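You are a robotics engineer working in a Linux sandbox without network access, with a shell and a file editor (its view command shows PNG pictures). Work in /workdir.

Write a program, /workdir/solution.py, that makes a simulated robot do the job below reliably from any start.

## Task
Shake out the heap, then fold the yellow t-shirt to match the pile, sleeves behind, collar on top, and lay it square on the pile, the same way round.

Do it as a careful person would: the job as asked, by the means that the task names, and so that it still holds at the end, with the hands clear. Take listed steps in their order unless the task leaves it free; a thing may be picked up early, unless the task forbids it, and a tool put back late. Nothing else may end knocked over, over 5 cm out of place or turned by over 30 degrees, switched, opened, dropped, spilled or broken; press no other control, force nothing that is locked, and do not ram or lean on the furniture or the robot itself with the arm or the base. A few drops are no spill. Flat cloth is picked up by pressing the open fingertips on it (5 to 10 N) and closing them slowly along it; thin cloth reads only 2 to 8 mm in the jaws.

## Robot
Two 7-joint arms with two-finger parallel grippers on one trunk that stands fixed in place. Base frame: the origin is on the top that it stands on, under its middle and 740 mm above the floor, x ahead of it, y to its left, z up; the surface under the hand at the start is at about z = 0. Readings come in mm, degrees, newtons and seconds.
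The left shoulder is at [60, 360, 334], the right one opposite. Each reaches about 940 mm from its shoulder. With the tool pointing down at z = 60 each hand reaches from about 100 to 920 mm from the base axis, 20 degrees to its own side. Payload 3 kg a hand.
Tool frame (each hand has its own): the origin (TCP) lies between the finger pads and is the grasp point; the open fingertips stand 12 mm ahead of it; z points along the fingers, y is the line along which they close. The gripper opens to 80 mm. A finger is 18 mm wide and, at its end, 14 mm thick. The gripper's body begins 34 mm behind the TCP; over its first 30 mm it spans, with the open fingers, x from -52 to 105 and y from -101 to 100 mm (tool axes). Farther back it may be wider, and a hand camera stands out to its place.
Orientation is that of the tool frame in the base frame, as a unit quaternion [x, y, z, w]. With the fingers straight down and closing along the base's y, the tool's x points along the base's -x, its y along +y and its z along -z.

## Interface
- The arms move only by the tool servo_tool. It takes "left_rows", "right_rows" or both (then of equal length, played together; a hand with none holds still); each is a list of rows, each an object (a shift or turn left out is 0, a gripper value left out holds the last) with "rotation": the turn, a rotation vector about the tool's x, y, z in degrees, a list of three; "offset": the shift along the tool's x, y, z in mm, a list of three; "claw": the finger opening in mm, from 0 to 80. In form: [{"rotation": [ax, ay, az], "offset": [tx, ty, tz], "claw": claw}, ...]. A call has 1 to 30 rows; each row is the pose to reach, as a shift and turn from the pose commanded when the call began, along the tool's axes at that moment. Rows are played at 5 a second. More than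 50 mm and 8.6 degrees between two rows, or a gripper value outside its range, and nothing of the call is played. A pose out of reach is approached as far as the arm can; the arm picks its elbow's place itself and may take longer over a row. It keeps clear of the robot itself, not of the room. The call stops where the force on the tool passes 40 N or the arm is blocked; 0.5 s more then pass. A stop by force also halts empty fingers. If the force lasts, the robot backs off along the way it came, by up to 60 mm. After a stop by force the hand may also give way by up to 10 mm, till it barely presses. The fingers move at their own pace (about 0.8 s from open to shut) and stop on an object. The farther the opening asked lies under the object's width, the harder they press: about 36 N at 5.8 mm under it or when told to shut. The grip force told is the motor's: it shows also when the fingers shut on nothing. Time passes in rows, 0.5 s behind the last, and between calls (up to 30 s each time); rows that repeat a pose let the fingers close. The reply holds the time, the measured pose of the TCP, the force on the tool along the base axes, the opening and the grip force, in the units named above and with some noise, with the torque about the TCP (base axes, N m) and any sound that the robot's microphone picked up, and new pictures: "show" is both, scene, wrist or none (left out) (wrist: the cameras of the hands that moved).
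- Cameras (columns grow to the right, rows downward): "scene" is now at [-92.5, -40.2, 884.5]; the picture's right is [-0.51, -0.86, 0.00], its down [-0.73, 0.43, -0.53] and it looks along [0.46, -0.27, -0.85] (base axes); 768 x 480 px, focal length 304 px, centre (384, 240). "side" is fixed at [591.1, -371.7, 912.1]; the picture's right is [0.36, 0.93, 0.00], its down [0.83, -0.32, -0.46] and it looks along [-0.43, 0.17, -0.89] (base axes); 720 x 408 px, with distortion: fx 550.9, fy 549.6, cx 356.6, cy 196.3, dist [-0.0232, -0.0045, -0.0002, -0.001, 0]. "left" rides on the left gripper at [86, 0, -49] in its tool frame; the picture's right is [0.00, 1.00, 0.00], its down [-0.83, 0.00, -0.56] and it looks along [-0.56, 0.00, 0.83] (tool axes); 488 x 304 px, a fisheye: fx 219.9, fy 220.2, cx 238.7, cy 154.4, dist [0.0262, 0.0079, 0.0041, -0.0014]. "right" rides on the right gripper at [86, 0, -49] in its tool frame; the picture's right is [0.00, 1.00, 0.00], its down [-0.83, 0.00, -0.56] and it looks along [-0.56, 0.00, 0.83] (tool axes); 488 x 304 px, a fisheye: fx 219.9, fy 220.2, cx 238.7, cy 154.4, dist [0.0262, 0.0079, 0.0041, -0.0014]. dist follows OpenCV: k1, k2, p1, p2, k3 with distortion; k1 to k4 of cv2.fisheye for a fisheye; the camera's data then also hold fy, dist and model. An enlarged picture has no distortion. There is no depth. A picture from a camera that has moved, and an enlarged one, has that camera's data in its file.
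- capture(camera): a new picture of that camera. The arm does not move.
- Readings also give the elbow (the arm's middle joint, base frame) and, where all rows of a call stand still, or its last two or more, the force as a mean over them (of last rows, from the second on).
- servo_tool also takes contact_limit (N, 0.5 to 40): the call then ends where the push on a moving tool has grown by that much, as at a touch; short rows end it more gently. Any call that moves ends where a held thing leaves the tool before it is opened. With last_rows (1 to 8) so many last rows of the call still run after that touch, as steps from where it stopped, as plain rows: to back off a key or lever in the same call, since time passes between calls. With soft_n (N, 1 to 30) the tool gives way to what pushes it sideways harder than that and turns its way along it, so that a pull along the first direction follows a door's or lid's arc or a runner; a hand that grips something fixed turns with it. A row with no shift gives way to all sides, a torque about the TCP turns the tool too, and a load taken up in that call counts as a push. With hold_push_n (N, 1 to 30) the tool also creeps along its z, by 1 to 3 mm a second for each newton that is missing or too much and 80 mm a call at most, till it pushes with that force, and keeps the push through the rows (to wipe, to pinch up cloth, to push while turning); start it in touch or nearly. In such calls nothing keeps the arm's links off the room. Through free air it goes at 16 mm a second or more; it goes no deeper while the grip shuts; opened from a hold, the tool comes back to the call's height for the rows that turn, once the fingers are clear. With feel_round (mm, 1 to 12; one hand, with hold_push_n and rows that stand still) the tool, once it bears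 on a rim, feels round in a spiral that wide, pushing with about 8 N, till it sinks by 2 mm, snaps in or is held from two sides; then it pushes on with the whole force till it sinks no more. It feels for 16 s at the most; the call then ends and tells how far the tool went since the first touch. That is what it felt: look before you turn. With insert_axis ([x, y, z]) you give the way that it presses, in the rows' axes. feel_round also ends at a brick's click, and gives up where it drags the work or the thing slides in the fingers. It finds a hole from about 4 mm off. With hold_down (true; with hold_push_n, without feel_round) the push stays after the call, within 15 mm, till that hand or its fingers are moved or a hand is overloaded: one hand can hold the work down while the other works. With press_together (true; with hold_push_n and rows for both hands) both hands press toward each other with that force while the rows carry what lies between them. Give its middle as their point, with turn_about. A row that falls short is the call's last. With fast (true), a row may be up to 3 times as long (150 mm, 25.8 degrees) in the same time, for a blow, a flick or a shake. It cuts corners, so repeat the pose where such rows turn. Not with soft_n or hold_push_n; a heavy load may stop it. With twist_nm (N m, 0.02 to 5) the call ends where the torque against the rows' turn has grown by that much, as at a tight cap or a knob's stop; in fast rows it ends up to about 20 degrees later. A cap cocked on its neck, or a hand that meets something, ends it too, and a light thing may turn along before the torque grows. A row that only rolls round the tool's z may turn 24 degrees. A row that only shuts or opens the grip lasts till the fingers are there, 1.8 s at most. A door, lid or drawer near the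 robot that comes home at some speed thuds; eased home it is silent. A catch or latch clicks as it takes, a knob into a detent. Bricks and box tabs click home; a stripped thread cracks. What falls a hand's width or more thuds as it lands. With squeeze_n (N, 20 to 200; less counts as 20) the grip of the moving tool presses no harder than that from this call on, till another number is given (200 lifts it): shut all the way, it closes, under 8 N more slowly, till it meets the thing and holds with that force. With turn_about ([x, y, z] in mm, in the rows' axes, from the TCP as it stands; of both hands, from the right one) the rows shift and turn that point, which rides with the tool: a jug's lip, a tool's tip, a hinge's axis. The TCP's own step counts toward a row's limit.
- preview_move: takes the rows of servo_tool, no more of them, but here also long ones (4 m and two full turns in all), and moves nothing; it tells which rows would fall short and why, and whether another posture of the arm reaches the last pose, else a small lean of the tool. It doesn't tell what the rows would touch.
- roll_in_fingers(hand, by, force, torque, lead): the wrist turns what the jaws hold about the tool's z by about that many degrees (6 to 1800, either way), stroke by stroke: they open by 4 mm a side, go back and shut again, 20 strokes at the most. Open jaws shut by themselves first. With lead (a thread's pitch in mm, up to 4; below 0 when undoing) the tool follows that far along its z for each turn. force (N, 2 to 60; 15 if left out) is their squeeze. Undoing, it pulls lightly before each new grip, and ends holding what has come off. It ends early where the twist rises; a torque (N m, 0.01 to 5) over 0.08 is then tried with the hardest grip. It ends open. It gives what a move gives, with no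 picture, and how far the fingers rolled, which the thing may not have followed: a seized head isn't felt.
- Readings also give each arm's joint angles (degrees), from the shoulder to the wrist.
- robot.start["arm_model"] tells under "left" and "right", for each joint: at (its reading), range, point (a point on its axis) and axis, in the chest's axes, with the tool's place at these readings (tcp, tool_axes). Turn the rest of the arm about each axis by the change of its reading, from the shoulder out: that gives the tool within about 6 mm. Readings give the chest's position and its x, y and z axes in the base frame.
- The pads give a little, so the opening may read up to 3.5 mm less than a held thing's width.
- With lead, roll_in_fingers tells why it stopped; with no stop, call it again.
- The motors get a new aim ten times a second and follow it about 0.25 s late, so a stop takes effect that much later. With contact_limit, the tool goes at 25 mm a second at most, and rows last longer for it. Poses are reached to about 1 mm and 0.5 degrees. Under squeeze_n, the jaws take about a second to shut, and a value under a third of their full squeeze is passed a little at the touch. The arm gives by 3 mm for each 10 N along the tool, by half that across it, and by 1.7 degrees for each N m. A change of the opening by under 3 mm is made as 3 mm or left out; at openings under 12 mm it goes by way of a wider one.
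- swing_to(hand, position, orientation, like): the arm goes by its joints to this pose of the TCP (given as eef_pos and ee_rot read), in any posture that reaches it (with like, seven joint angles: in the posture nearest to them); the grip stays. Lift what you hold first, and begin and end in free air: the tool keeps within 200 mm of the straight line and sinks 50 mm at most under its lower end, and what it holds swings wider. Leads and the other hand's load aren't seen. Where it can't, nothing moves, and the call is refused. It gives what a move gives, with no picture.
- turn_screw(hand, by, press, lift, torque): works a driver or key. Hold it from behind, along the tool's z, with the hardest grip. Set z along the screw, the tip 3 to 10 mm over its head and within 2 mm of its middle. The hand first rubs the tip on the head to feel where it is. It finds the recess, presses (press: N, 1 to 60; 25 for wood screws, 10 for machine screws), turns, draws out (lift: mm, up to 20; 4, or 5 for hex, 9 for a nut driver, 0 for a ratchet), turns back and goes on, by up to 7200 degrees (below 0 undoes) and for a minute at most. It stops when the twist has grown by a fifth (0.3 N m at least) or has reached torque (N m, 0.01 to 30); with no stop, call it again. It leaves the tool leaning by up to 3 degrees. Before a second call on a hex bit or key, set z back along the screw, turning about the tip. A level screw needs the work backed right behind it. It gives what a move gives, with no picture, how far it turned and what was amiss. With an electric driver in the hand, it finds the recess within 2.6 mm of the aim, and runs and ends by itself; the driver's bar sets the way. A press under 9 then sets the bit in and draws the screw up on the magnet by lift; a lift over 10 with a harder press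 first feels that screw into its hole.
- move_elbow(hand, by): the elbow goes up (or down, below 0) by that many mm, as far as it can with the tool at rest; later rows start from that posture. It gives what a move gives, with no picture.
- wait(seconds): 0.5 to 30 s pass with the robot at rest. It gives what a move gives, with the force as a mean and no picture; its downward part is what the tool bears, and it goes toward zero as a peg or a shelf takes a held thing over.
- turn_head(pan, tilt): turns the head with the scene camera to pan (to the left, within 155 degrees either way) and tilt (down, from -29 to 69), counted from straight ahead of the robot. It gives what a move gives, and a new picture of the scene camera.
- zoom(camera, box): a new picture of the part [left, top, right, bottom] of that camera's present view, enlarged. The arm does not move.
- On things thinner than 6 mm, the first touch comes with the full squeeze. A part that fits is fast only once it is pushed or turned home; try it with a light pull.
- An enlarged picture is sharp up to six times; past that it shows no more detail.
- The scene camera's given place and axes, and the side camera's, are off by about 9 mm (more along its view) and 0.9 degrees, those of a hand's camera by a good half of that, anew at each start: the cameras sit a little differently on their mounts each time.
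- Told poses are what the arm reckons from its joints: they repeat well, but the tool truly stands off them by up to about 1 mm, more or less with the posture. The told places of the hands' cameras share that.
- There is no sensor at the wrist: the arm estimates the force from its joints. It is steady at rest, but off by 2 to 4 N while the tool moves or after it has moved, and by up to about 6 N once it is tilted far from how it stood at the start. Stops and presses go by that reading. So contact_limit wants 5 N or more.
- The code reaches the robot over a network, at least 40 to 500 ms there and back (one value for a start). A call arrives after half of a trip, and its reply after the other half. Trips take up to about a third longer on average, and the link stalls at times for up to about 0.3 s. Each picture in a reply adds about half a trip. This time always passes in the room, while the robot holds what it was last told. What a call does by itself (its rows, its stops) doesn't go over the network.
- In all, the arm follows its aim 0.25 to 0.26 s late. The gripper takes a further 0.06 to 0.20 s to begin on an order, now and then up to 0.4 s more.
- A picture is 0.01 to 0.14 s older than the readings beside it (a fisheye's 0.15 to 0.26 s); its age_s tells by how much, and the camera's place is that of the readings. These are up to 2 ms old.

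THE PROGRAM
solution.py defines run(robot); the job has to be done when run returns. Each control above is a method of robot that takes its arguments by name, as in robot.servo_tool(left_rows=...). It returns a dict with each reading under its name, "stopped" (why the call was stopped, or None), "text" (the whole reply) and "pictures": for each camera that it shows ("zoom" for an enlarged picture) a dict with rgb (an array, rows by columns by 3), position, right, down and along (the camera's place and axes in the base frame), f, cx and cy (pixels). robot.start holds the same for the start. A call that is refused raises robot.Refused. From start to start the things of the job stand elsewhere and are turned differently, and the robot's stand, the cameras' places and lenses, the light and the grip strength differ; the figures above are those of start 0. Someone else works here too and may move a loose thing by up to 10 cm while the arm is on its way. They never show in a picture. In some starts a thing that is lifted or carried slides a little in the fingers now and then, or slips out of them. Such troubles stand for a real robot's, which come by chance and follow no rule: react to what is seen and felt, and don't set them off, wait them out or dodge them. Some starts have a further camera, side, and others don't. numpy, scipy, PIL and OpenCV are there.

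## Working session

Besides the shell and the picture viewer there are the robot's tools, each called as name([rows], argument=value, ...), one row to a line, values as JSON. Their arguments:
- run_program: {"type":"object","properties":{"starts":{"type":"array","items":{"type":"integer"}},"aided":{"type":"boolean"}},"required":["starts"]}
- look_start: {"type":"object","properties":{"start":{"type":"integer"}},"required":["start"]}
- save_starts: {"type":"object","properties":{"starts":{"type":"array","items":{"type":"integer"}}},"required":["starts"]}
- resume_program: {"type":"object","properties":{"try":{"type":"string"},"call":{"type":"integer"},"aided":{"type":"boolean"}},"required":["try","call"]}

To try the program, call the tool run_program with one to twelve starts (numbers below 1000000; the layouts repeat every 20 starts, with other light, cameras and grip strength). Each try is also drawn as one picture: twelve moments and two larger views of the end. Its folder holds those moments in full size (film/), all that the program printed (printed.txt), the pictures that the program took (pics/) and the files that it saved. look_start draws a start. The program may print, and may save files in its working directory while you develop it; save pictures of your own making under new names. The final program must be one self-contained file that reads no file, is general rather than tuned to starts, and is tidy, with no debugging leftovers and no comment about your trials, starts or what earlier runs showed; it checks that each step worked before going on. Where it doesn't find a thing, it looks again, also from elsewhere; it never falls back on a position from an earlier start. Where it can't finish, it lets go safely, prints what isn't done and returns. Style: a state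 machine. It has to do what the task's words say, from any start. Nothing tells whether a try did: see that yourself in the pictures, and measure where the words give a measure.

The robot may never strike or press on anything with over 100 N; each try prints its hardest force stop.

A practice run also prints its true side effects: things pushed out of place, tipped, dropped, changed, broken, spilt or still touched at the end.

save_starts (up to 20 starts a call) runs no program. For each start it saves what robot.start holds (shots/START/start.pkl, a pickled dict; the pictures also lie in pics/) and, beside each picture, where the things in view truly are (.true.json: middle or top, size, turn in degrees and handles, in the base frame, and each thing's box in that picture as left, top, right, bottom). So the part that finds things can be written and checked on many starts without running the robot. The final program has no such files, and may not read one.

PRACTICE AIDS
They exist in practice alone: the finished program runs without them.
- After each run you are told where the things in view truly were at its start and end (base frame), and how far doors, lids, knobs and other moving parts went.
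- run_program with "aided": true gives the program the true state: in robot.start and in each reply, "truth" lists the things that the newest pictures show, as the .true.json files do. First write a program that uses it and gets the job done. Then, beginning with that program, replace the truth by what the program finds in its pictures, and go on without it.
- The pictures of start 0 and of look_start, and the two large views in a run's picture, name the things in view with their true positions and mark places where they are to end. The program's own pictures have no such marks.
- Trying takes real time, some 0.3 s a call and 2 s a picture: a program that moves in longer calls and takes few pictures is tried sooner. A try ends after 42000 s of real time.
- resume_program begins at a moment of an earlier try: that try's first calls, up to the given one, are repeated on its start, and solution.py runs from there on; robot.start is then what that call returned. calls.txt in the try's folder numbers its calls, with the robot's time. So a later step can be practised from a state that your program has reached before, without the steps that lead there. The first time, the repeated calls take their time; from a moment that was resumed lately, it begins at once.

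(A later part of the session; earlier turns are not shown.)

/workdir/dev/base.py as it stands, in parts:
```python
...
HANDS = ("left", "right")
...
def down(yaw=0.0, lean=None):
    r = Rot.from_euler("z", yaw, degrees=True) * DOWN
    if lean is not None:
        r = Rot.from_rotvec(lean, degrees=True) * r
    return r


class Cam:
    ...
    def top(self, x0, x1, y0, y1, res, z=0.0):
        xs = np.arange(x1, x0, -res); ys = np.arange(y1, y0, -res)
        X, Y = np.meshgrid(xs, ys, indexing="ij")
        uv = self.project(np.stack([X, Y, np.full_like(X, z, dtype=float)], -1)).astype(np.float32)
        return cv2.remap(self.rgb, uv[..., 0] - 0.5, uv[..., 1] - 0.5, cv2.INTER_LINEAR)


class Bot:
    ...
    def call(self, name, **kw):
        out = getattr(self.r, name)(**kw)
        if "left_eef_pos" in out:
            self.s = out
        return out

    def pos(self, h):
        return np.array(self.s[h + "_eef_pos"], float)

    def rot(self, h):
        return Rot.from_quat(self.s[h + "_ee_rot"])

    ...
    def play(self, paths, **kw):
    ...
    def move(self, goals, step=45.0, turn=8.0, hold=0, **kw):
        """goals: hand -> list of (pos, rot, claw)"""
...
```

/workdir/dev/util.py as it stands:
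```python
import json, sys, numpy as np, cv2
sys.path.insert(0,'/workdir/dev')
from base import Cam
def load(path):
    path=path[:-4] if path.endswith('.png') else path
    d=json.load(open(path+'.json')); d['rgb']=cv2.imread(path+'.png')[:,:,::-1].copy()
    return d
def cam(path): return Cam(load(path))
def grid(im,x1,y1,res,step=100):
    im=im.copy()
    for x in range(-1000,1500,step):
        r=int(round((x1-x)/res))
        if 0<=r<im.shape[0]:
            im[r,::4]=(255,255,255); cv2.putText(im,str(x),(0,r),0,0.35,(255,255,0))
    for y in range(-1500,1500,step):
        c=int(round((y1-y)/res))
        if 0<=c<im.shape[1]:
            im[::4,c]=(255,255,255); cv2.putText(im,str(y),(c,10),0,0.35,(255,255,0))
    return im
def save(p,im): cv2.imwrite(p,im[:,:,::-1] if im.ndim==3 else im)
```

```bash
cd /workdir; ls runs; cat runs/*3_start0/printed.txt
```

```text
002_start0
003_start0
003_start1
above real 5 sim 2.2 [([479.8, 250.3, 349.8], 80.1, [1.1, -1.1, 0.3], [30.1, 379.0, 659.0]), ([351.1, -321.9, 149.7], 59.8, [-0.2, 0.3, 1.0], [0.1, -285.0, 646.1])] None [{'name': 'yellow t-shirt', 'centre': [351.0, -322.0, 32.0], 'corners': [[468.0, -274.0, 8.0], [395.0, -223.0, 2.0], [251.0, -393.0, 4.0], [300.0, -423.0, 4.0]], 'top_z': 111.0, 'own_corners': [[355.0, -401.0, 1.0], [347.0, -329.0, 1.0], [449.0, -273.0, 1.0], [274.0, -377.0, 1.0]], 'lies_open': 0.21, 'neck': [373.0, -238.0, 5.0]}]
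in real 58 sim 5.2 [([479.8, 250.3, 349.9], 80.1, [0.7, -0.7, 0.4], [30.1, 379.0, 659.0]), ([350.7, -321.3, 60.0], 59.8, [0.5, 1.8, 0.7], [69.2, -129.0, 565.1])] None [{'name': 'yellow t-shirt', 'centre': [351.0, -322.0, 24.0], 'corners': [[468.0, -275.0, 7.0], [397.0, -222.0, 2.0], [251.0, -393.0, 4.0], [300.0, -423.0, 4.0]], 'top_z': 80.0, 'own_corners': [[355.0, -401.0, 1.0], [348.0, -329.0, 1.0], [449.0, -273.0, 1.0], [274.0, -377.0, 1.0]], 'lies_open': 0.21, 'neck': [375.0, -237.0, 5.0]}]
shut real 167 sim 8.9 [([479.7, 250.3, 349.8], 80.1, [0.7, -0.7, 0.8], [30.1, 379.0, 659.0]), ([351.3, -322.7, 60.6], 4.2, [1.8, 1.4, 0.6], [70.1, -129.0, 564.9])] None [{'name': 'yellow t-shirt', 'centre': [352.0, -322.0, 25.0], 'corners': [[468.0, -274.0, 8.0], [397.0, -221.0, 2.0], [251.0, -393.0, 4.0], [301.0, -423.0, 4.0]], 'top_z': 79.0, 'own_corners': [[356.0, -402.0, 2.0], [349.0, -328.0, 1.0], [449.0, -272.0, 1.0], [274.0, -377.0, 1.0]], 'lies_open': 0.21, 'neck': [375.0, -236.0, 5.0]}]
up real 226 sim 11.5 [([479.8, 250.3, 349.7], 80.1, [0.3, -0.9, 1.5], [30.1, 379.0, 659.0]), ([418.9, -322.2, 399.8], 4.2, [1.1, 0.5, -0.6], [-21.9, -139.0, 559.9])] None [{'name': 'yellow t-shirt', 'centre': [408.0, -322.0, 274.0], 'corners': [[502.0, -266.0, 263.0], [355.0, -241.0, 220.0], [317.0, -369.0, 197.0], [497.0, -360.0, 260.0]], 'top_z': 417.0, 'own_corners': [[475.0, -351.0, 229.0], [476.0, -285.0, 208.0], [380.0, -279.0, 141.0], [418.0, -361.0, 139.0]], 'lies_open': 0.13, 'neck': [352.0, -313.0, 184.0]}]
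up real 269 sim 13.7 [([479.8, 250.3, 349.7], 80.1, [0.7, -0.6, 1.8], [30.1, 379.0, 659.0]), ([449.8, -321.2, 650.9], 4.2, [-0.6, 1.9, -1.9], [-44.9, -141.0, 552.0])] None [{'name': 'yellow t-shirt', 'centre': [458.0, -318.0, 521.0], 'corners': [[560.0, -327.0, 503.0], [476.0, -240.0, 536.0], [367.0, -301.0, 429.0], [410.0, -384.0, 420.0]], 'top_z': 673.0, 'own_corners': [[542.0, -312.0, 506.0], [466.0, -275.0, 467.0], [429.0, -273.0, 371.0], [539.0, -327.0, 408.0]], 'lies_open': 0.13, 'neck': [389.0, -303.0, 415.0]}]
wait real 332 sim 16.6 [([479.8, 250.3, 349.7], 80.1, [0.6, -0.7, 1.9], [30.1, 379.0, 659.0]), ([450.1, -321.2, 650.4], 4.2, [-0.6, 2.0, -2.0], [-44.9, -141.0, 552.0])] None [{'name': 'yellow t-shirt', 'centre': [460.0, -319.0, 521.0], 'corners': [[561.0, -325.0, 431.0], [475.0, -239.0, 536.0], [368.0, -306.0, 428.0], [417.0, -387.0, 420.0]], 'top_z': 672.0, 'own_corners': [[543.0, -306.0, 506.0], [468.0, -272.0, 467.0], [431.0, -277.0, 369.0], [544.0, -326.0, 409.0]], 'lies_open': 0.13, 'neck': [390.0, -309.0, 414.0]}]
look real 364 sim 18.0 [([479.8, 250.3, 349.7], 80.1, [0.7, -0.6, 1.5], [30.1, 379.0, 659.0]), ([450.1, -321.2, 650.4], 4.2, [-0.4, 2.0, -2.1], [-44.9, -141.0, 552.0])] None [{'name': 'yellow t-shirt', 'centre': [459.0, -319.0, 521.0], 'corners': [[561.0, -325.0, 431.0], [475.0, -239.0, 536.0], [368.0, -305.0, 428.0], [416.0, -386.0, 420.0]], 'top_z': 672.0, 'own_corners': [[543.0, -306.0, 506.0], [468.0, -272.0, 467.0], [430.0, -277.0, 369.0], [544.0, -326.0, 409.0]], 'lies_open': 0.13, 'neck': [390.0, -309.0, 414.0]}]
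left look real 443 sim 21.4 [([450.1, 99.2, 250.5], 80.1, [2.2, -3.7, 0.9], [121.9, 354.0, 654.9]), ([450.1, -321.2, 650.4], 4.2, [-0.4, 2.1, -2.1], [-44.9, -141.0, 552.0])] None [{'name': 'yellow t-shirt', 'centre': [459.0, -318.0, 521.0], 'corners': [[561.0, -325.0, 431.0], [475.0, -239.0, 536.0], [368.0, -305.0, 428.0], [416.0, -386.0, 419.0]], 'top_z': 672.0, 'own_corners': [[543.0, -306.0, 506.0], [468.0, -272.0, 467.0], [430.0, -276.0, 369.0], [544.0, -326.0, 409.0]], 'lies_open': 0.13, 'neck': [390.0, -308.0, 414.0]}]
```

View /workdir/runs/003_start0/film.png

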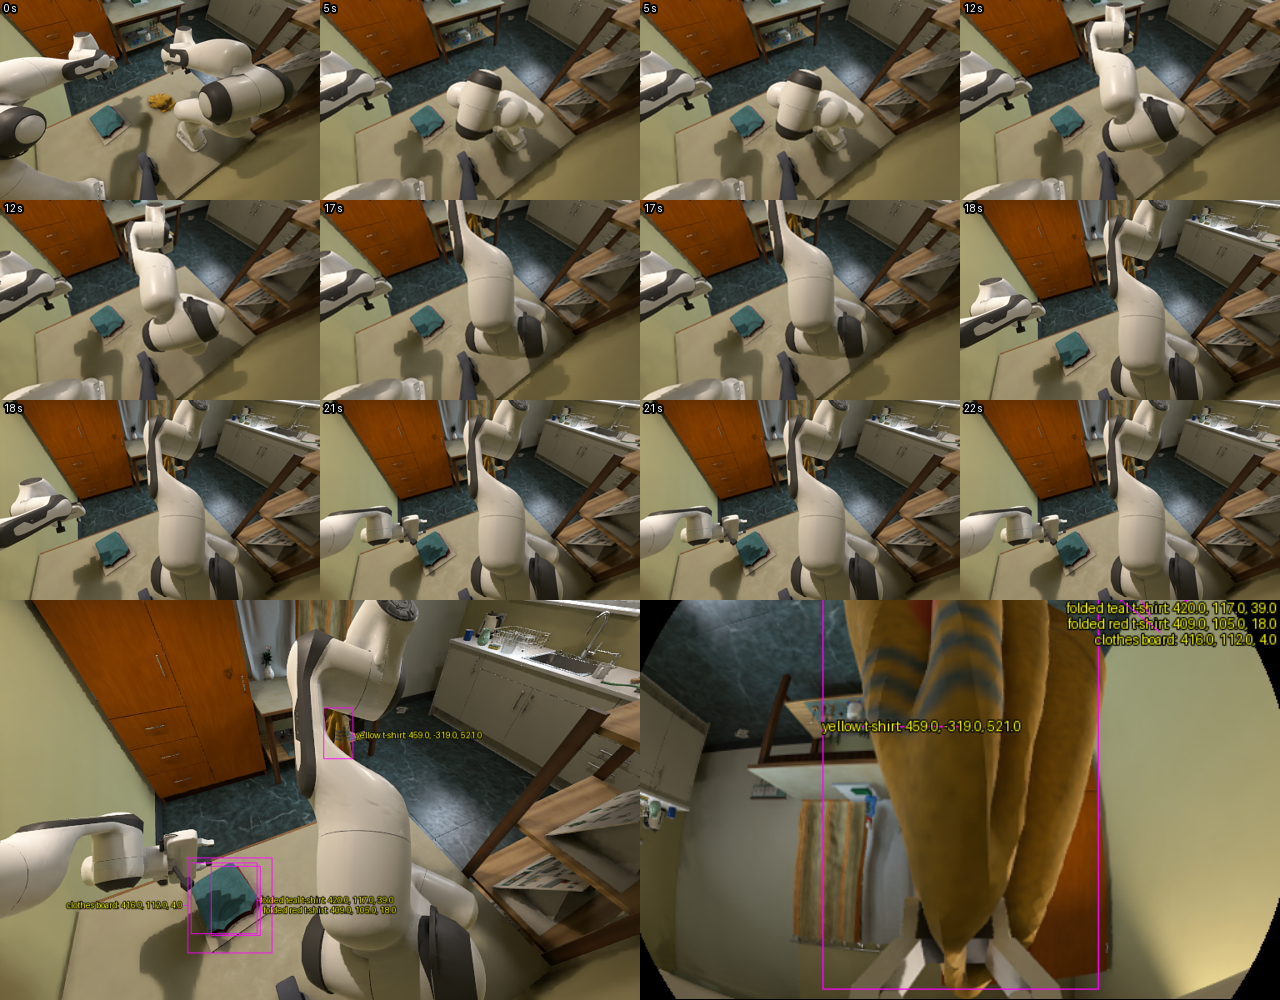

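```bash
which gcc g++ cc clang tcc rustc go; python3 -c "import numba" ; python3 -c "import torch"; python3 -c "import skimage";python3 -c "import matplotlib"; python3 --version; lscpu | grep -E "Model name|Flags" | cut -c1-300; ls /workdir/runs/003_start0/pics
```

```text
Python 3.13.15
000_left.json
000_left.png
000_right.json
000_right.png
000_scene.json
000_scene.png
000_side.json
000_side.png
002_right.json
002_right.png
010_scene.json
010_scene.png
011_side.json
011_side.png
012_left.json
012_left.png
012_scene.json
012_scene.pngwhich: no gcc in (/usr/local/sbin:/usr/local/bin:/usr/sbin:/usr/bin:/sbin:/bin)
which: no g++ in (/usr/local/sbin:/usr/local/bin:/usr/sbin:/usr/bin:/sbin:/bin)
which: no cc in (/usr/local/sbin:/usr/local/bin:/usr/sbin:/usr/bin:/sbin:/bin)
which: no clang in (/usr/local/sbin:/usr/local/bin:/usr/sbin:/usr/bin:/sbin:/bin)
which: no tcc in (/usr/local/sbin:/usr/local/bin:/usr/sbin:/usr/bin:/sbin:/bin)
which: no rustc in (/usr/local/sbin:/usr/local/bin:/usr/sbin:/usr/bin:/sbin:/bin)
which: no go in (/usr/local/sbin:/usr/local/bin:/usr/sbin:/usr/bin:/sbin:/bin)
Traceback (most recent call last):
  File "<string>", line 1, in <module>
    import numba
ModuleNotFoundError: No module named 'numba'
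Traceback (most recent call last):
  File "<string>", line 1, in <module>
    import torch
ModuleNotFoundError: No module named 'torch'
Traceback (most recent call last):
  File "<string>", line 1, in <module>
    import skimage
ModuleNotFoundError: No module named 'skimage'
Traceback (most recent call last):
  File "<string>", line 1, in <module>
    import matplotlib
ModuleNotFoundError: No module named 'matplotlib'
bash: lscpu: command not found
```

```bash
cd /workdir; python3 -c "
from dev.util import *
def r(p,h=408):
    im=load(p)['rgb']; return cv2.resize(im,(im.shape[1]*h//im.shape[0],h))
save('pics/t.png',np.vstack([np.hstack([r(f'runs/003_start{s}/pics/011_side'),r(f'runs/003_start{s}/pics/012_left')]) for s in (0,1)]))
"
python3 -c "
import pickle
for s in range(20):
    d=pickle.load(open(f'/workdir/shots/{s}/start.pkl','rb')); p=d['pictures']
    print(s,p['side']['position'],p['side']['along'],p['side']['f'],p['left']['f'],p['left']['rgb'].shape, d['right_elbow'])
"
```

```text
0 [ 591.1 -371.7  912.1] [-0.427   0.1656 -0.8889] 550.9 219.9 (304, 488, 3) [-55.0, -306.9, 635.0]
1 [ 130.1 -233.3  934.8] [ 0.3658  0.0514 -0.9293] 538.1 219.9 (304, 488, 3) [-55.9, -302.9, 634.0]
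2 [ 145.7 -263.3  911.2] [ 0.3213  0.0768 -0.9439] 550.9 219.9 (304, 488, 3) [-60.9, -318.9, 635.0]
3 [ 212.8 -276.   944.5] [ 0.2729  0.1303 -0.9532] 550.9 219.9 (304, 488, 3) [-108.1, -299.1, 607.1]
4 [ 457.6 -289.   901.4] [-0.2703  0.0586 -0.961 ] 550.9 219.9 (304, 488, 3) [-138.9, -387.0, 591.0]
5 [ 153.4 -229.4  947.7] [ 0.2731  0.055  -0.9604] 550.9 219.9 (304, 488, 3) [-12.1, -327.8, 650.9]
6 [ 640.3 -346.2  909.3] [-0.486  -0.0041 -0.8739] 550.9 219.9 (304, 488, 3) [-57.9, -292.9, 630.9]
7 [ 296.9 -284.6  974.1] [ 0.0936  0.2166 -0.9718] 550.9 219.9 (304, 488, 3) [-162.0, -364.0, 573.0]
8 [ 166.8 -286.7  959.2] [ 0.316   0.1303 -0.9398] 550.9 219.9 (304, 488, 3) [24.1, -330.9, 656.9]
9 [ 153.4 -234.7  949.7] [ 0.2747  0.0513 -0.9602] 550.9 219.9 (304, 488, 3) [7.0, -334.1, 655.0]
10 [ 578.7 -301.4  921. ] [-0.4017  0.0659 -0.9134] 550.9 219.9 (304, 488, 3) [-55.1, -310.0, 636.0]
11 [ 251.1 -286.8  923.4] [ 0.2006  0.1944 -0.9602] 550.9 219.9 (304, 488, 3) [27.0, -348.0, 659.1]
12 [260.5  25.2 880.3] [ 0.0273 -0.4404 -0.8974] 550.9 219.9 (304, 488, 3) [-70.8, -342.0, 632.1]
13 [ 423.5 -307.4  945.8] [-0.2425  0.0939 -0.9656] 550.9 219.9 (304, 488, 3) [-48.1, -315.0, 638.8]
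14 [ 387.6 -307.6  968.2] [-0.162   0.0911 -0.9826] 550.9 219.9 (304, 488, 3) [-96.0, -316.1, 618.0]
15 [  95.2 -279.2  952.9] [ 0.4278  0.1146 -0.8966] 513.1 219.9 (304, 488, 3) [-108.0, -284.8, 603.9]
16 [ 126.8 -252.6  920.1] [ 0.3841  0.0535 -0.9217] 535.1 219.9 (304, 488, 3) [-44.2, -325.1, 642.0]
17 [ 565.4 -292.2  912.1] [-0.4075  0.0631 -0.911 ] 550.9 219.9 (304, 488, 3) [-51.1, -338.9, 640.0]
18 [ 130.1 -259.1  923.3] [ 0.3394  0.0598 -0.9387] 550.9 219.9 (304, 488, 3) [-10.1, -333.1, 651.9]
19 [ 682.4 -264.2  924.5] [-0.4851 -0.0628 -0.8722] 550.9 219.9 (304, 488, 3) [-100.1, -405.0, 615.0]Traceback (most recent call last):
  File "<string>", line 5, in <module>
    save('pics/t.png',np.vstack([np.hstack([r(f'runs/003_start{s}/pics/011_side'),r(f'runs/003_start{s}/pics/012_left')]) for s in (0,1)]))
                                            ~^^^^^^^^^^^^^^^^^^^^^^^^^^^^^^^^^^^^
  File "<string>", line 4, in r
    im=load(p)['rgb']; return cv2.resize(im,(im.shape[1]*h//im.shape[0],h))
       ~~~~^^^
  File "/workdir/dev/util.py", line 6, in load
    d=json.load(open(path+'.json')); d['rgb']=cv2.imread(path+'.png')[:,:,::-1].copy()
                ~~~~^^^^^^^^^^^^^^
FileNotFoundError: [Errno 2] No such file or directory: 'runs/003_start1/pics/011_side.json'
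```

View /workdir/pics/t.png

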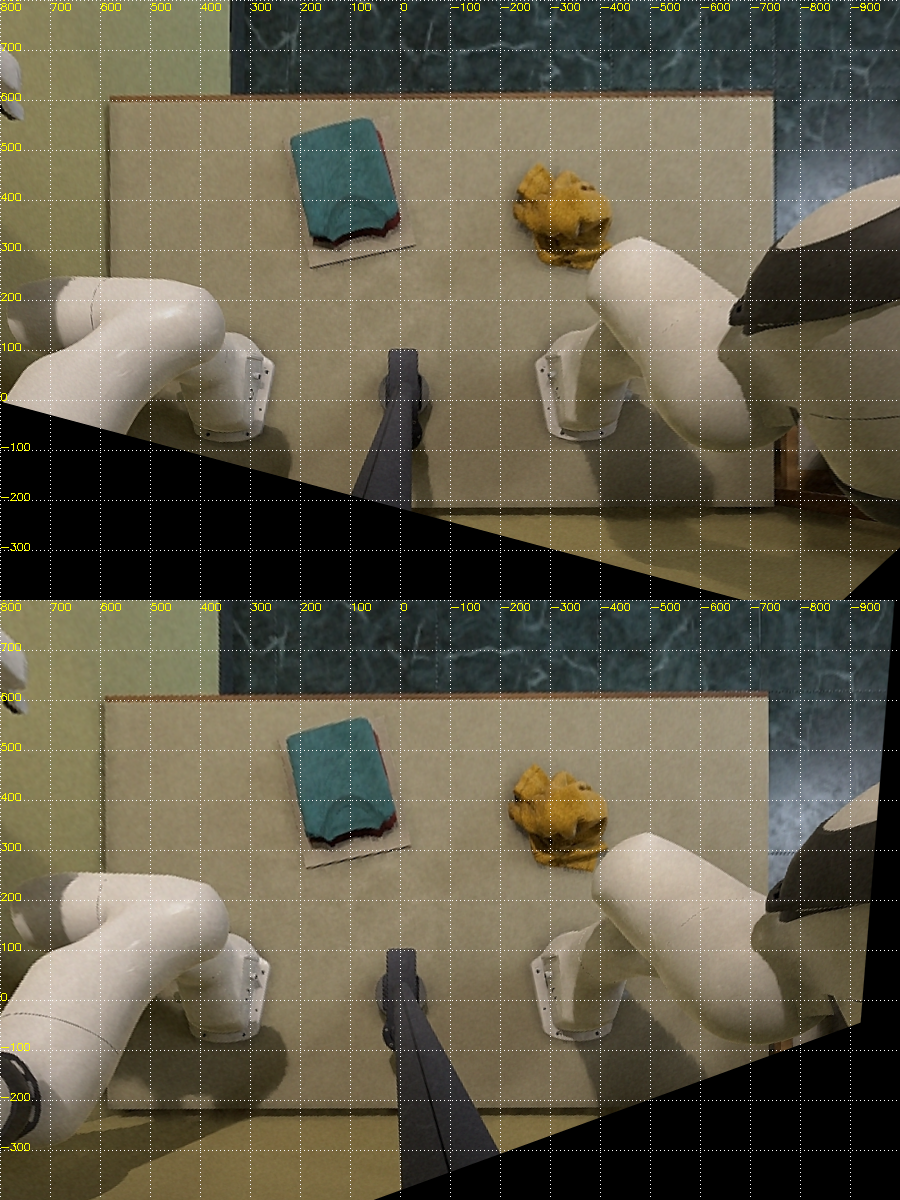

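```bash
cd /workdir; ls runs/003_start1/pics | grep png; cat runs/003_start0/calls.txt; python3 -c "
from dev.util import *
import glob
def r(p,h=360):
    im=load(sorted(glob.glob(p))[-1])['rgb']; return cv2.resize(im,(im.shape[1]*h//im.shape[0],h))
save('pics/t.png',np.vstack([np.hstack([r(f'runs/003_start{s}/pics/*_side.png'),r(f'runs/003_start{s}/pics/*_left.png')]) for s in (0,1)]))
"
```

```text
000_left.png
000_right.png
000_scene.png
000_side.png
002_right.png
009_scene.png
010_side.png
011_left.png
011_scene.png
1 2.2 s servo_tool
2 5.2 s servo_tool
3 8.9 s servo_tool
4 11.5 s servo_tool
5 13.7 s servo_tool
6 16.6 s wait
7 18.0 s turn_head
8 18.5 s capture
9 21.4 s servo_tool
```

View /workdir/pics/t.png

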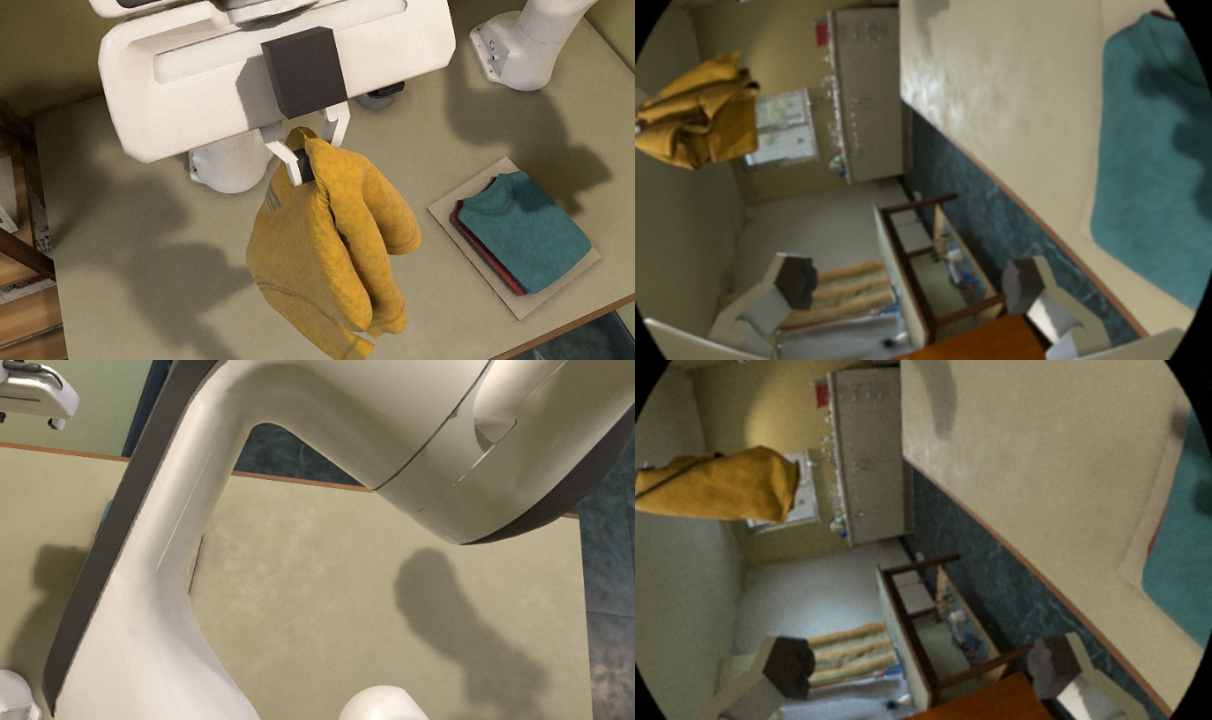

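```bash
cd /workdir
cat >> dev/base.py <<'EOF'


class Kin:
    def __init__(self, model, chest):
        self.at = np.array(model["at"]); self.rng = np.array(model["range"])
        self.pt = np.array(model["point"]) + chest; self.ax = np.array(model["axis"], float)
        self.ax /= np.linalg.norm(self.ax, axis=1)[:, None]
        self.tcp = np.array(model["tcp"]) + chest
        self.R0 = Rot.from_matrix(np.array(model["tool_axes"]).T).as_matrix()

    def fk(self, q):
        R = np.eye(3); t = np.zeros(3); P = []; A = []
        for p, a, d in zip(self.pt, self.ax, np.radians(q - self.at)):
            P.append(R @ p + t); A.append(R @ a)
            S = cv2.Rodrigues(a * d)[0]
            t = t + R @ (p - S @ p); R = R @ S
        return R @ self.tcp + t, R @ self.R0, np.array(P), np.array(A)

    def ik(self, pos, rot, q0=None, q3=0.0):
        q = (self.at if q0 is None else np.array(q0, float)).copy()
        q[2] = q3
        free = [0, 1, 3, 4, 5, 6]
        Rg = rot.as_matrix()
        for _ in range(60):
            p, R, P, A = self.fk(q)
            e = np.r_[(pos - p) / 300, cv2.Rodrigues(Rg @ R.T)[0].ravel()]
            if np.abs(e).max() < 1e-3:
                return q
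            J = np.vstack([np.cross(A, p - P).T / 300, A.T])[:, free]
            d = np.degrees(J.T @ np.linalg.solve(J @ J.T + 1e-3 * np.eye(6), e))
            q[free] += d * min(1, 25 / np.abs(d).max())
            q = np.clip(q, self.rng[:, 0] + 2, self.rng[:, 1] - 2)
        return None


def yellow(rgb):
    f = cv2.GaussianBlur(rgb, (0, 0), 1.0).astype(np.float32) + 4
    r, g, b = f[..., 0], f[..., 1], f[..., 2]
    return (b < 0.52 * g) & (g > 0.52 * r) & (g < 1.0 * r) & (r > 35)
EOF
python3 - <<'EOF'
import sys; sys.path.insert(0,'/workdir/dev')
from base import *
import pickle
d=pickle.load(open('/workdir/shots/0/start.pkl','rb'))
K={h:Kin(d['arm_model'][h],np.array(d['chest position'])) for h in HANDS}
np.set_printoptions(precision=0,suppress=True,linewidth=200)
print(K['left'].fk(np.array([2.1, -57.3, -26.2, 153.5, -21.4, 81.2, -9.9]))[:3])
def t(h,p,r):
    q=K[h].ik(np.array(p,float),r)
    print(h,p,q,None if q is None else K[h].fk(q)[2][3])
t('right',[351,-322,60],down())
t('right',[230,-80,650],down())
t('right',[230,-80,650],down(60,[40,-20,0]))
t('right',[260,-130,650],down(50,[30,-30,0]))
t('right',[450,-400,650],down(0,[0,-34,0]))
t('right',[450,-400,550],down(0,[0,34,0]))
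t('right',[450,-400,550],down(180,[0,-34,0]))
t('right',[450,-400,550],down(90,[-34,0,0]))
t('right',[450,-400,550],down(-90,[34,0,0]))
t('left',[400,-300,550],down(-90,[-34,0,0]))
t('left',[400,-300,550],down(90,[-34,0,0]))
for r in range(200,340,20): t('right',[60+r,-360,10],down())
for r in range(760,840,20): t('right',[60+r,-360,10],down())
print(down(0,[0,34,0]).apply([-.56,0,.83]),down(180,[0,-34,0]).apply([-.56,0,.83]),down(90,[-34,0,0]).apply([-.56,0,.83]))
from util import *
ims=[]
for s in range(0,20):
    d=pickle.load(open(f'/workdir/shots/{s}/start.pkl','rb'))
    im=Cam(d['pictures']['right']).top(150,650,-760,0,4)
    m=yellow(im); im=im.copy(); im[cv2.morphologyEx(m.astype(np.uint8),cv2.MORPH_GRADIENT,np.ones((2,2)))>0]=(255,0,255)
    ims.append(im)
save('/workdir/pics/t.png',np.vstack([np.hstack(ims[i*5:i*5+5]) for i in range(4)]))
EOF
```

```text
(array([305., 511., 380.]), array([[-1.,  0.,  0.],
       [ 0.,  1., -0.],
       [-0., -0., -1.]]), array([[  60.,  360.,  334.],
       [  60.,  360.,  334.],
       [-206.,  370.,  505.],
       [-164.,  405.,  567.],
       [ 216.,  499.,  586.],
       [ 216.,  499.,  586.],
       [ 304.,  512.,  480.]]))
right [351, -322, 60] None None
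right [230, -80, 650] [ 59. -31.   0. 101.   0. 110.  59.] [  12. -439.  647.]
right [230, -80, 650] [ 56. -60.   0. 136.   6.  60.  -4.] [ -69. -554.  563.]
right [260, -130, 650] [ 51. -63.   0. 136.  -5.  65.   2.] [ -92. -549.  553.]
right [450, -400, 650] [ -8. -44.   0. 123.   5.  67.  -8.] [ -97. -339.  620.]
right [450, -400, 550] [ -4.  -4.   0.  89.  -3. 129.  -5.] [ 118. -364.  655.]
right [450, -400, 550] None None
right [450, -400, 550] [ 12. -28.   0. 119. -33.  96. -80.] [ -14. -375.  652.]
right [450, -400, 550] [-23. -23.   0. 114.  32. 103.  70.] [  14. -340.  657.]
left [400, -300, 550] [ 59.  19.   0.  73.  19.  60. -36.] [151. 206. 608.]
left [400, -300, 550] None None
right [260, -360, 10] None None
right [280, -360, 10] None None
right [300, -360, 10] None None
right [320, -360, 10] None None
right [340, -360, 10] [  0.  18.   0. 172.   0. -10.   0.] [ 236. -360.  609.]
right [360, -360, 10] [  0.  18.   0. 169.  -0.  -7.   0.] [ 238. -360.  608.]
right [380, -360, 10] [  0.  19.   0. 166.   0.  -5.   0.] [ 240. -360.  606.]
right [820, -360, 10] [ 0. 65.  0. 64.  0. 51.  0.] [ 381. -360.  394.]
right [840, -360, 10] [ 0. 71.  0. 52.  0. 57.  0.] [ 386. -360.  359.]
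right [860, -360, 10] None None
right [880, -360, 10] None None
[ 0.  0. -1.] [-0.  0. -1.] [ 0.  0. -1.]
```

View /workdir/pics/t.png

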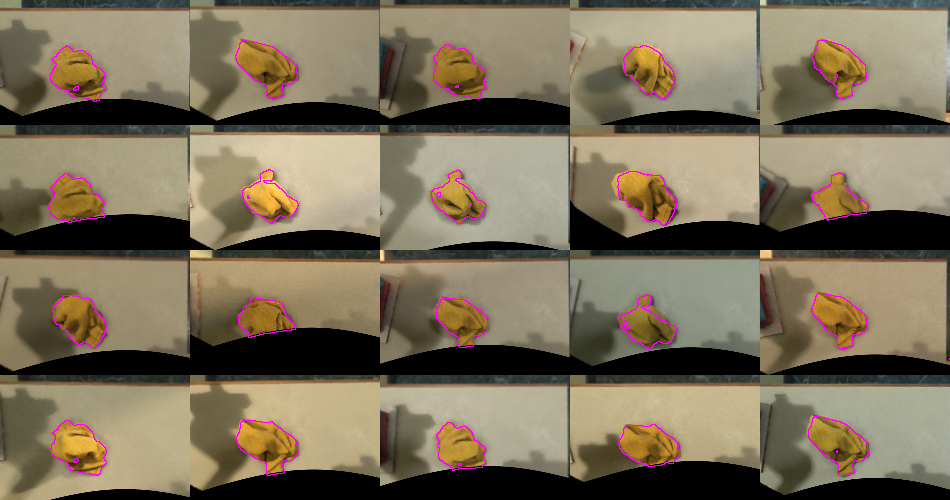

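```bash
cd /workdir; cat > dev/e3.py <<'EOF'

import time, json
X0, X1, Y0, Y1, RES = 0, 660, -780, 0, 2.0
def topmask(c, z=4):
    im = c.top(X0, X1, Y0, Y1, RES, z)
    m = yellow(im).astype(np.uint8)
    m[:int((X1 - 598) / RES)] = 0
    m[:, int((Y1 + 738) / RES):] = 0
    m = cv2.morphologyEx(m, cv2.MORPH_OPEN, np.ones((3, 3)))
    m = cv2.morphologyEx(m, cv2.MORPH_CLOSE, np.ones((7, 7)))
    n, lab, st, _ = cv2.connectedComponentsWithStats(m)
    k = 1 + np.argmax(st[1:, 4])
    i, j = np.nonzero(lab == k)
    return im, np.c_[X1 - i * RES, Y1 - j * RES]

def wrap(a, mid):
    return (a - mid + 90) % 180 - 90 + mid

def run(robot):
    b = Bot(robot)
    K = {h: Kin(robot.start["arm_model"][h], np.array(robot.start["chest position"])) for h in HANDS}
    t = time.time()
    log = open("log.txt", "w")
    var = int(robot.start["pictures"]["scene"]["f"] * 10) % 4
    def truth():
        return [x for x in b.s.get("truth", []) if x["name"].startswith("yellow")]
    def rep(tag):
        s = b.s
        tr = truth()
        print(tag, "real %.0f" % (time.time() - t), "sim", s["time_s"], [(s[h + "_eef_pos"], s[h + "_grip_width"], s[h + "_ft_force"], s[h + "_elbow"]) for h in HANDS], s["stopped"],
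              tr and (tr[0]["own_corners"], tr[0]["neck"], tr[0]["lies_open"]), file=log, flush=True)
    def look(tag):
        p, r = np.array([430, -400, 540.]), down(0, [0, 34, 0])
        q = K["right"].ik(p, r)
        b.call("swing_to", hand="right", position=p.tolist(), orientation=r.as_quat().tolist(), like=q.tolist())
        rep("swing")
        o = b.call("zoom", camera="right", box=[80, 40, 400, 240])
        c = Cam(o["pictures"]["zoom"])
        im, pts = topmask(c)
        cv2.imwrite(f"top_{tag}.png", im[:, :, ::-1])
        return pts
    def tip(pts, d):
        s = pts @ d
        end = pts[s > s.max() - 6].mean(0)
        near = pts[np.linalg.norm(pts - end, axis=1) < 45]
        u = near.mean(0) - end; u /= np.linalg.norm(u)
        return end + u * 22, u
    def pinch(goal, opening=30, zs=70):
        b.move({h: [(np.r_[p, 160], down(y), opening), (np.r_[p, zs], down(y), opening)] for h, (p, y) in goal.items()}, step=48); rep("above")
        b.move({h: (np.r_[p, 22], down(y), opening) for h, (p, y) in goal.items()}, step=17); rep("low")
        paths = {h: [(b.pos(h), b.rot(h), c) for c in [opening] * 4 + [opening * 0.66, opening * 0.33, 0]] for h in goal}
        b.play(paths, hold_push_n=7, show="wrist"); rep("pinch")
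    def drag():
        r0 = b.rot("right")
        p = b.pos("right")
        b.move({"right": [(p + [0, 0, 40], None)]}, step=20)
        b.move({"right": [([330, -130, 420], down(30)), ([270, -130, 660], down(30, [0, 0, 0]))]}, step=48); rep("lifted")
        if var % 2:
            p = b.pos("right"); r = b.rot("right")
            path = []
            for k in range(3):
                path += [(p + [0, 0, -110], r, None), (p, r, None)]
            b.play({"right": path}, fast=True); rep("shaken")
        b.move({"right": [([560, -670, 40], down(0))]}, step=40); rep("dragged")
    def release(hs):
        b.move({h: [(None, None, 50)] for h in hs})
        b.move({h: [(b.pos(h) + [0, 0, 150], None, 50)] for h in hs}); rep("released")
    b.move({"left": ([430, 120, 350], down(-20))})
    pts = look(0)
    cen = pts.mean(0)
    ok = pts[np.linalg.norm(pts - [60, -360], axis=1) > 340]
    d = ok[np.argmax(np.linalg.norm(ok - cen, axis=1))] - cen
    p, u = tip(pts, d / np.linalg.norm(d))
    for k in range(3 if var < 2 else 2):
        yaw = wrap(np.degrees(np.arctan2(u[1], u[0])) + (90 if k != 1 else 0), 0)
        print("pick", p, u, yaw, file=log)
        pinch({"right": (p, yaw)})
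        drag()
        release(["right"])
        pts = look(k + 1)
        d = pts[np.argmax(np.linalg.norm(pts - [560, -670], axis=1))] - [560, -670]
        d = d / np.linalg.norm(d)
        p, u = tip(pts, d)
    p2, u2 = tip(pts, -d)
    L = np.linalg.norm(p - p2)
    ang = np.degrees(np.arctan2(d[1], d[0])) - 90
    print("two", p, p2, L, ang, file=log)
    pinch({"left": (p, wrap(ang + 90, -60)), "right": (p2, wrap(ang + 90, 60))})
    b.move({h: [(b.pos(h) + [0, 0, 40], None)] for h in HANDS}, step=20)
    def both(x, z, L, yc=-400):
        return {"left": ([x, yc + L / 2, z], down(-90)), "right": ([x, yc - L / 2, z], down(90))}
    b.move(both(450, 480, L - 20), show="scene"); rep("both up")
    for dl in (0, 20, 40):
        b.move(both(450, 480, L + dl), step=10, hold=2); rep("stretch %d" % dl)
        if abs(b.s["left_ft_force"][1] - b.s["right_ft_force"][1]) > 12: break
    L += dl - 10
    b.call("capture", camera="scene")
    b.move(both(570, 450, L)); rep("out")
    b.move(both(200, 30, L), step=35); rep("laid")
    release(HANDS)
    b.move({"left": ([430, 120, 350], down(-20)), "right": ([400, -600, 350], down(0))})
    look(9)
EOF
cat dev/base.py dev/e3.py > solution.py; python3 -c "
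import pickle
for s in range(20):
    d=pickle.load(open(f'/workdir/shots/{s}/start.pkl','rb')); print(s,int(d['pictures']['scene']['f']*10)%4,end='; ')
import sys; sys.path.insert(0,'dev')
from base import *
K={h:Kin(d['arm_model'][h],np.array(d['chest position'])) for h in HANDS}
np.set_printoptions(precision=0,suppress=True,linewidth=200)
def t(h,p,r):
    q=K[h].ik(np.array(p,float),r)
    print(h,p,q,None if q is None else K[h].fk(q)[2][3])
print()
t('right',[330,-130,420],down(30));t('right',[270,-130,660],down(30))
for x,z in ((450,480),(570,450),(380,240),(200,30)):
  t('left',[x,-120,z],down(-90));t('right',[x,-680,z],down(90)); t('right',[x,-680,z],down(-90))
"
```

```text
0 3; 1 2; 2 2; 3 0; 4 3; 5 3; 6 1; 7 3; 8 1; 9 1; 10 3; 11 0; 12 2; 13 3; 14 0; 15 1; 16 3; 17 3; 18 2; 19 0; 
right [330, -130, 420] [ 40. -37.   0. 141.  -0.  77.  10.] [ -36. -442.  635.]
right [270, -130, 660] [ 48. -33.   0. 100.  -0. 112.  18.] [  -7. -434.  645.]
left [450, -120, 480] [ 51.  11.   0.  82.   0.  86. -39.] [150. 250. 628.]
right [450, -680, 480] [ -39.  -10.    0.  108.   -0.   82. -129.] [  79. -376.  660.]
right [450, -680, 480] [-39. -10.   0. 108.   0.  82.  51.] [  79. -376.  660.]
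left [570, -120, 450] [ 43.  30.   0.  59.   0.  91. -47.] [228. 202. 566.]
right [570, -680, 450] [ -32.    7.    0.   92.   -0.   81. -122.] [ 163. -425.  637.]
right [570, -680, 450] [-32.   7.   0.  92.   0.  81.  58.] [ 163. -425.  637.]
left [380, -120, 240] [ 56.  11.   0. 119.   0.  50. -34.] [138. 243. 629.]
right [380, -680, 240] [ -45.   -9.    0.  143.    0.   45. -135.] [  84. -384.  659.]
right [380, -680, 240] [-45.  -9.   0. 144.  -0.  45.  45.] [  84. -384.  659.]
left [200, -120, 30] [ 74.  27.   0. 135.  -0.  18. -16.] [121. 151. 578.]
right [200, -680, 30] [ -66.   15.    0.  162.    1.    2. -157.] [ 126. -509.  617.]
right [200, -680, 30] [-67.  15.   0. 162.  -1.   2.  24.] [ 125. -510.  617.]
```

run_program(starts=[0,1,3,6,14,15], aided=true)

```text
start 0: the program ran to its end; ended at 114 s after 41 calls; force stops 0; side effects: none; picture: runs/004_start0/film.png
truly, at the start (base frame, mm): yellow t-shirt middle [351.0, -322.0, 32.0], its own corners (two of the hem, then the upper outer ends) [[355.0, -401.0, 1.0], [347.0, -329.0, 1.0], [449.0, -273.0, 1.0], [274.0, -377.0, 1.0]], the middle of its top edge [373.0, -238.0, 5.0], 21% lying open; folded teal t-shirt middle [420.0, 117.0, 39.0], turned 103.0 degrees; folded red t-shirt middle [409.0, 105.0, 18.0], turned 100.0 degrees; clothes board middle [416.0, 112.0, 4.0], turned 102.0 degrees
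truly, at the end (base frame, mm): yellow t-shirt middle [285.0, -407.0, 9.0], its own corners (two of the hem, then the upper outer ends) [[442.0, -548.0, 3.0], [415.0, -245.0, 6.0], [195.0, -178.0, 16.0], [198.0, -604.0, 8.0]], the middle of its top edge [279.0, -403.0, 14.0], 57% lying open; folded teal t-shirt middle [420.0, 117.0, 39.0], turned 103.0 degrees; folded red t-shirt middle [409.0, 105.0, 18.0], turned 100.0 degrees; clothes board middle [416.0, 112.0, 4.0], turned 102.0 degrees

start 1: the program ran to its end; ended at 82 s after 39 calls; force stops 0; side effects: none; picture: runs/004_start1/film.png
truly, at the start (base frame, mm): yellow t-shirt middle [373.0, -325.0, 35.0], its own corners (two of the hem, then the upper outer ends) [[417.0, -332.0, 1.0], [367.0, -352.0, 2.0], [257.0, -334.0, 1.0], [413.0, -267.0, 1.0]], the middle of its top edge [343.0, -324.0, 56.0], 18% lying open; folded teal t-shirt middle [393.0, 162.0, 39.0], turned 91.0 degrees; folded red t-shirt middle [383.0, 158.0, 18.0], turned 88.0 degrees; clothes board middle [388.0, 158.0, 4.0], turned 90.0 degrees
truly, at the end (base frame, mm): yellow t-shirt middle [506.0, -521.0, 16.0], its own corners (two of the hem, then the upper outer ends) [[518.0, -406.0, 20.0], [488.0, -640.0, 2.0], [438.0, -546.0, 1.0], [483.0, -354.0, 1.0]], the middle of its top edge [417.0, -421.0, 29.0], 33% lying open; folded red t-shirt middle [383.0, 158.0, 18.0], turned 88.0 degrees; folded teal t-shirt middle [393.0, 162.0, 39.0], turned 91.0 degrees; clothes board middle [388.0, 158.0, 4.0], turned 90.0 degrees

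start 3: the program ran to its end; ended at 123 s after 49 calls; force stops 0; side effects: none; picture: runs/004_start3/film.png
truly, at the start (base frame, mm): yellow t-shirt middle [369.0, -328.0, 32.0], its own corners (two of the hem, then the upper outer ends) [[365.0, -249.0, 1.0], [373.0, -321.0, 1.0], [271.0, -377.0, 1.0], [446.0, -273.0, 1.0]], the middle of its top edge [347.0, -412.0, 5.0], 20% lying open; folded teal t-shirt middle [422.0, 75.0, 39.0], turned 68.0 degrees; folded red t-shirt middle [413.0, 71.0, 18.0], turned 65.0 degrees; clothes board middle [415.0, 73.0, 4.0], turned 66.0 degrees
truly, at the end (base frame, mm): yellow t-shirt middle [263.0, -413.0, 9.0], its own corners (two of the hem, then the upper outer ends) [[170.0, -594.0, 4.0], [280.0, -450.0, 29.0], [165.0, -162.0, 1.0], [414.0, -543.0, 1.0]], the middle of its top edge [365.0, -298.0, 3.0], 56% lying open; folded teal t-shirt middle [422.0, 75.0, 39.0], turned 68.0 degrees; folded red t-shirt middle [413.0, 71.0, 18.0], turned 65.0 degrees; clothes board middle [415.0, 73.0, 4.0], turned 66.0 degrees

start 6: the program ran to its end; ended at 120 s after 52 calls; force stops 0; side effects: none; picture: runs/004_start6/film.png
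truly, at the start (base frame, mm): yellow t-shirt middle [347.0, -325.0, 35.0], its own corners (two of the hem, then the upper outer ends) [[303.0, -318.0, 1.0], [353.0, -298.0, 2.0], [463.0, -316.0, 1.0], [307.0, -383.0, 1.0]], the middle of its top edge [377.0, -326.0, 56.0], 18% lying open; folded teal t-shirt middle [417.0, 143.0, 39.0], turned 109.0 degrees; folded red t-shirt middle [409.0, 133.0, 18.0], turned 107.0 degrees; clothes board middle [414.0, 137.0, 4.0], turned 108.0 degrees
truly, at the end (base frame, mm): yellow t-shirt middle [264.0, -373.0, 15.0], its own corners (two of the hem, then the upper outer ends) [[339.0, -498.0, 3.0], [194.0, -587.0, 13.0], [358.0, -356.0, 1.0], [264.0, -215.0, 1.0]], the middle of its top edge [195.0, -198.0, 14.0], 36% lying open; folded red t-shirt middle [409.0, 133.0, 18.0], turned 107.0 degrees; clothes board middle [414.0, 137.0, 4.0], turned 108.0 degrees; folded teal t-shirt middle [417.0, 143.0, 39.0], turned 109.0 degrees

start 14: the program ran to its end; ended at 117 s after 49 calls; force stops 1, the hardest at 65 N; side effects: none; picture: runs/004_start14/film.png
truly, at the start (base frame, mm): yellow t-shirt middle [373.0, -325.0, 35.0], its own corners (two of the hem, then the upper outer ends) [[417.0, -332.0, 1.0], [367.0, -352.0, 2.0], [257.0, -334.0, 1.0], [413.0, -267.0, 1.0]], the middle of its top edge [343.0, -324.0, 56.0], 18% lying open; folded teal t-shirt middle [432.0, 44.0, 39.0], turned 103.0 degrees; folded red t-shirt middle [421.0, 32.0, 18.0], turned 100.0 degrees; clothes board middle [427.0, 39.0, 4.0], turned 102.0 degrees
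truly, at the end (base frame, mm): yellow t-shirt middle [276.0, -411.0, 12.0], its own corners (two of the hem, then the upper outer ends) [[440.0, -258.0, 2.0], [439.0, -552.0, 4.0], [201.0, -624.0, 3.0], [220.0, -166.0, 6.0]], the middle of its top edge [184.0, -396.0, 2.0], 59% lying open; folded teal t-shirt middle [432.0, 44.0, 39.0], turned 103.0 degrees; folded red t-shirt middle [421.0, 32.0, 18.0], turned 100.0 degrees; clothes board middle [427.0, 39.0, 4.0], turned 102.0 degrees
stopped: stopped in row 6 (right hand): the force on the tool passed its limit at 65 N (the readings are from after the stop); the commanded pose is now the measured one

start 15: the program ran to its end; ended at 121 s after 52 calls; force stops 0; side effects: none; picture: runs/004_start15/film.png
truly, at the start (base frame, mm): yellow t-shirt middle [351.0, -322.0, 32.0], its own corners (two of the hem, then the upper outer ends) [[355.0, -401.0, 1.0], [347.0, -329.0, 1.0], [449.0, -273.0, 1.0], [274.0, -377.0, 1.0]], the middle of its top edge [373.0, -238.0, 5.0], 21% lying open; folded teal t-shirt middle [436.0, 98.0, 39.0], turned 96.0 degrees; folded red t-shirt middle [425.0, 89.0, 18.0], turned 94.0 degrees; clothes board middle [432.0, 93.0, 4.0], turned 95.0 degrees
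truly, at the end (base frame, mm): yellow t-shirt middle [277.0, -399.0, 9.0], its own corners (two of the hem, then the upper outer ends) [[191.0, -152.0, 2.0], [292.0, -303.0, 12.0], [188.0, -594.0, 22.0], [444.0, -302.0, 1.0]], the middle of its top edge [359.0, -540.0, 2.0], 60% lying open; folded teal t-shirt middle [436.0, 98.0, 39.0], turned 96.0 degrees; folded red t-shirt middle [425.0, 89.0, 18.0], turned 94.0 degrees; clothes board middle [432.0, 93.0, 4.0], turned 95.0 degrees
```

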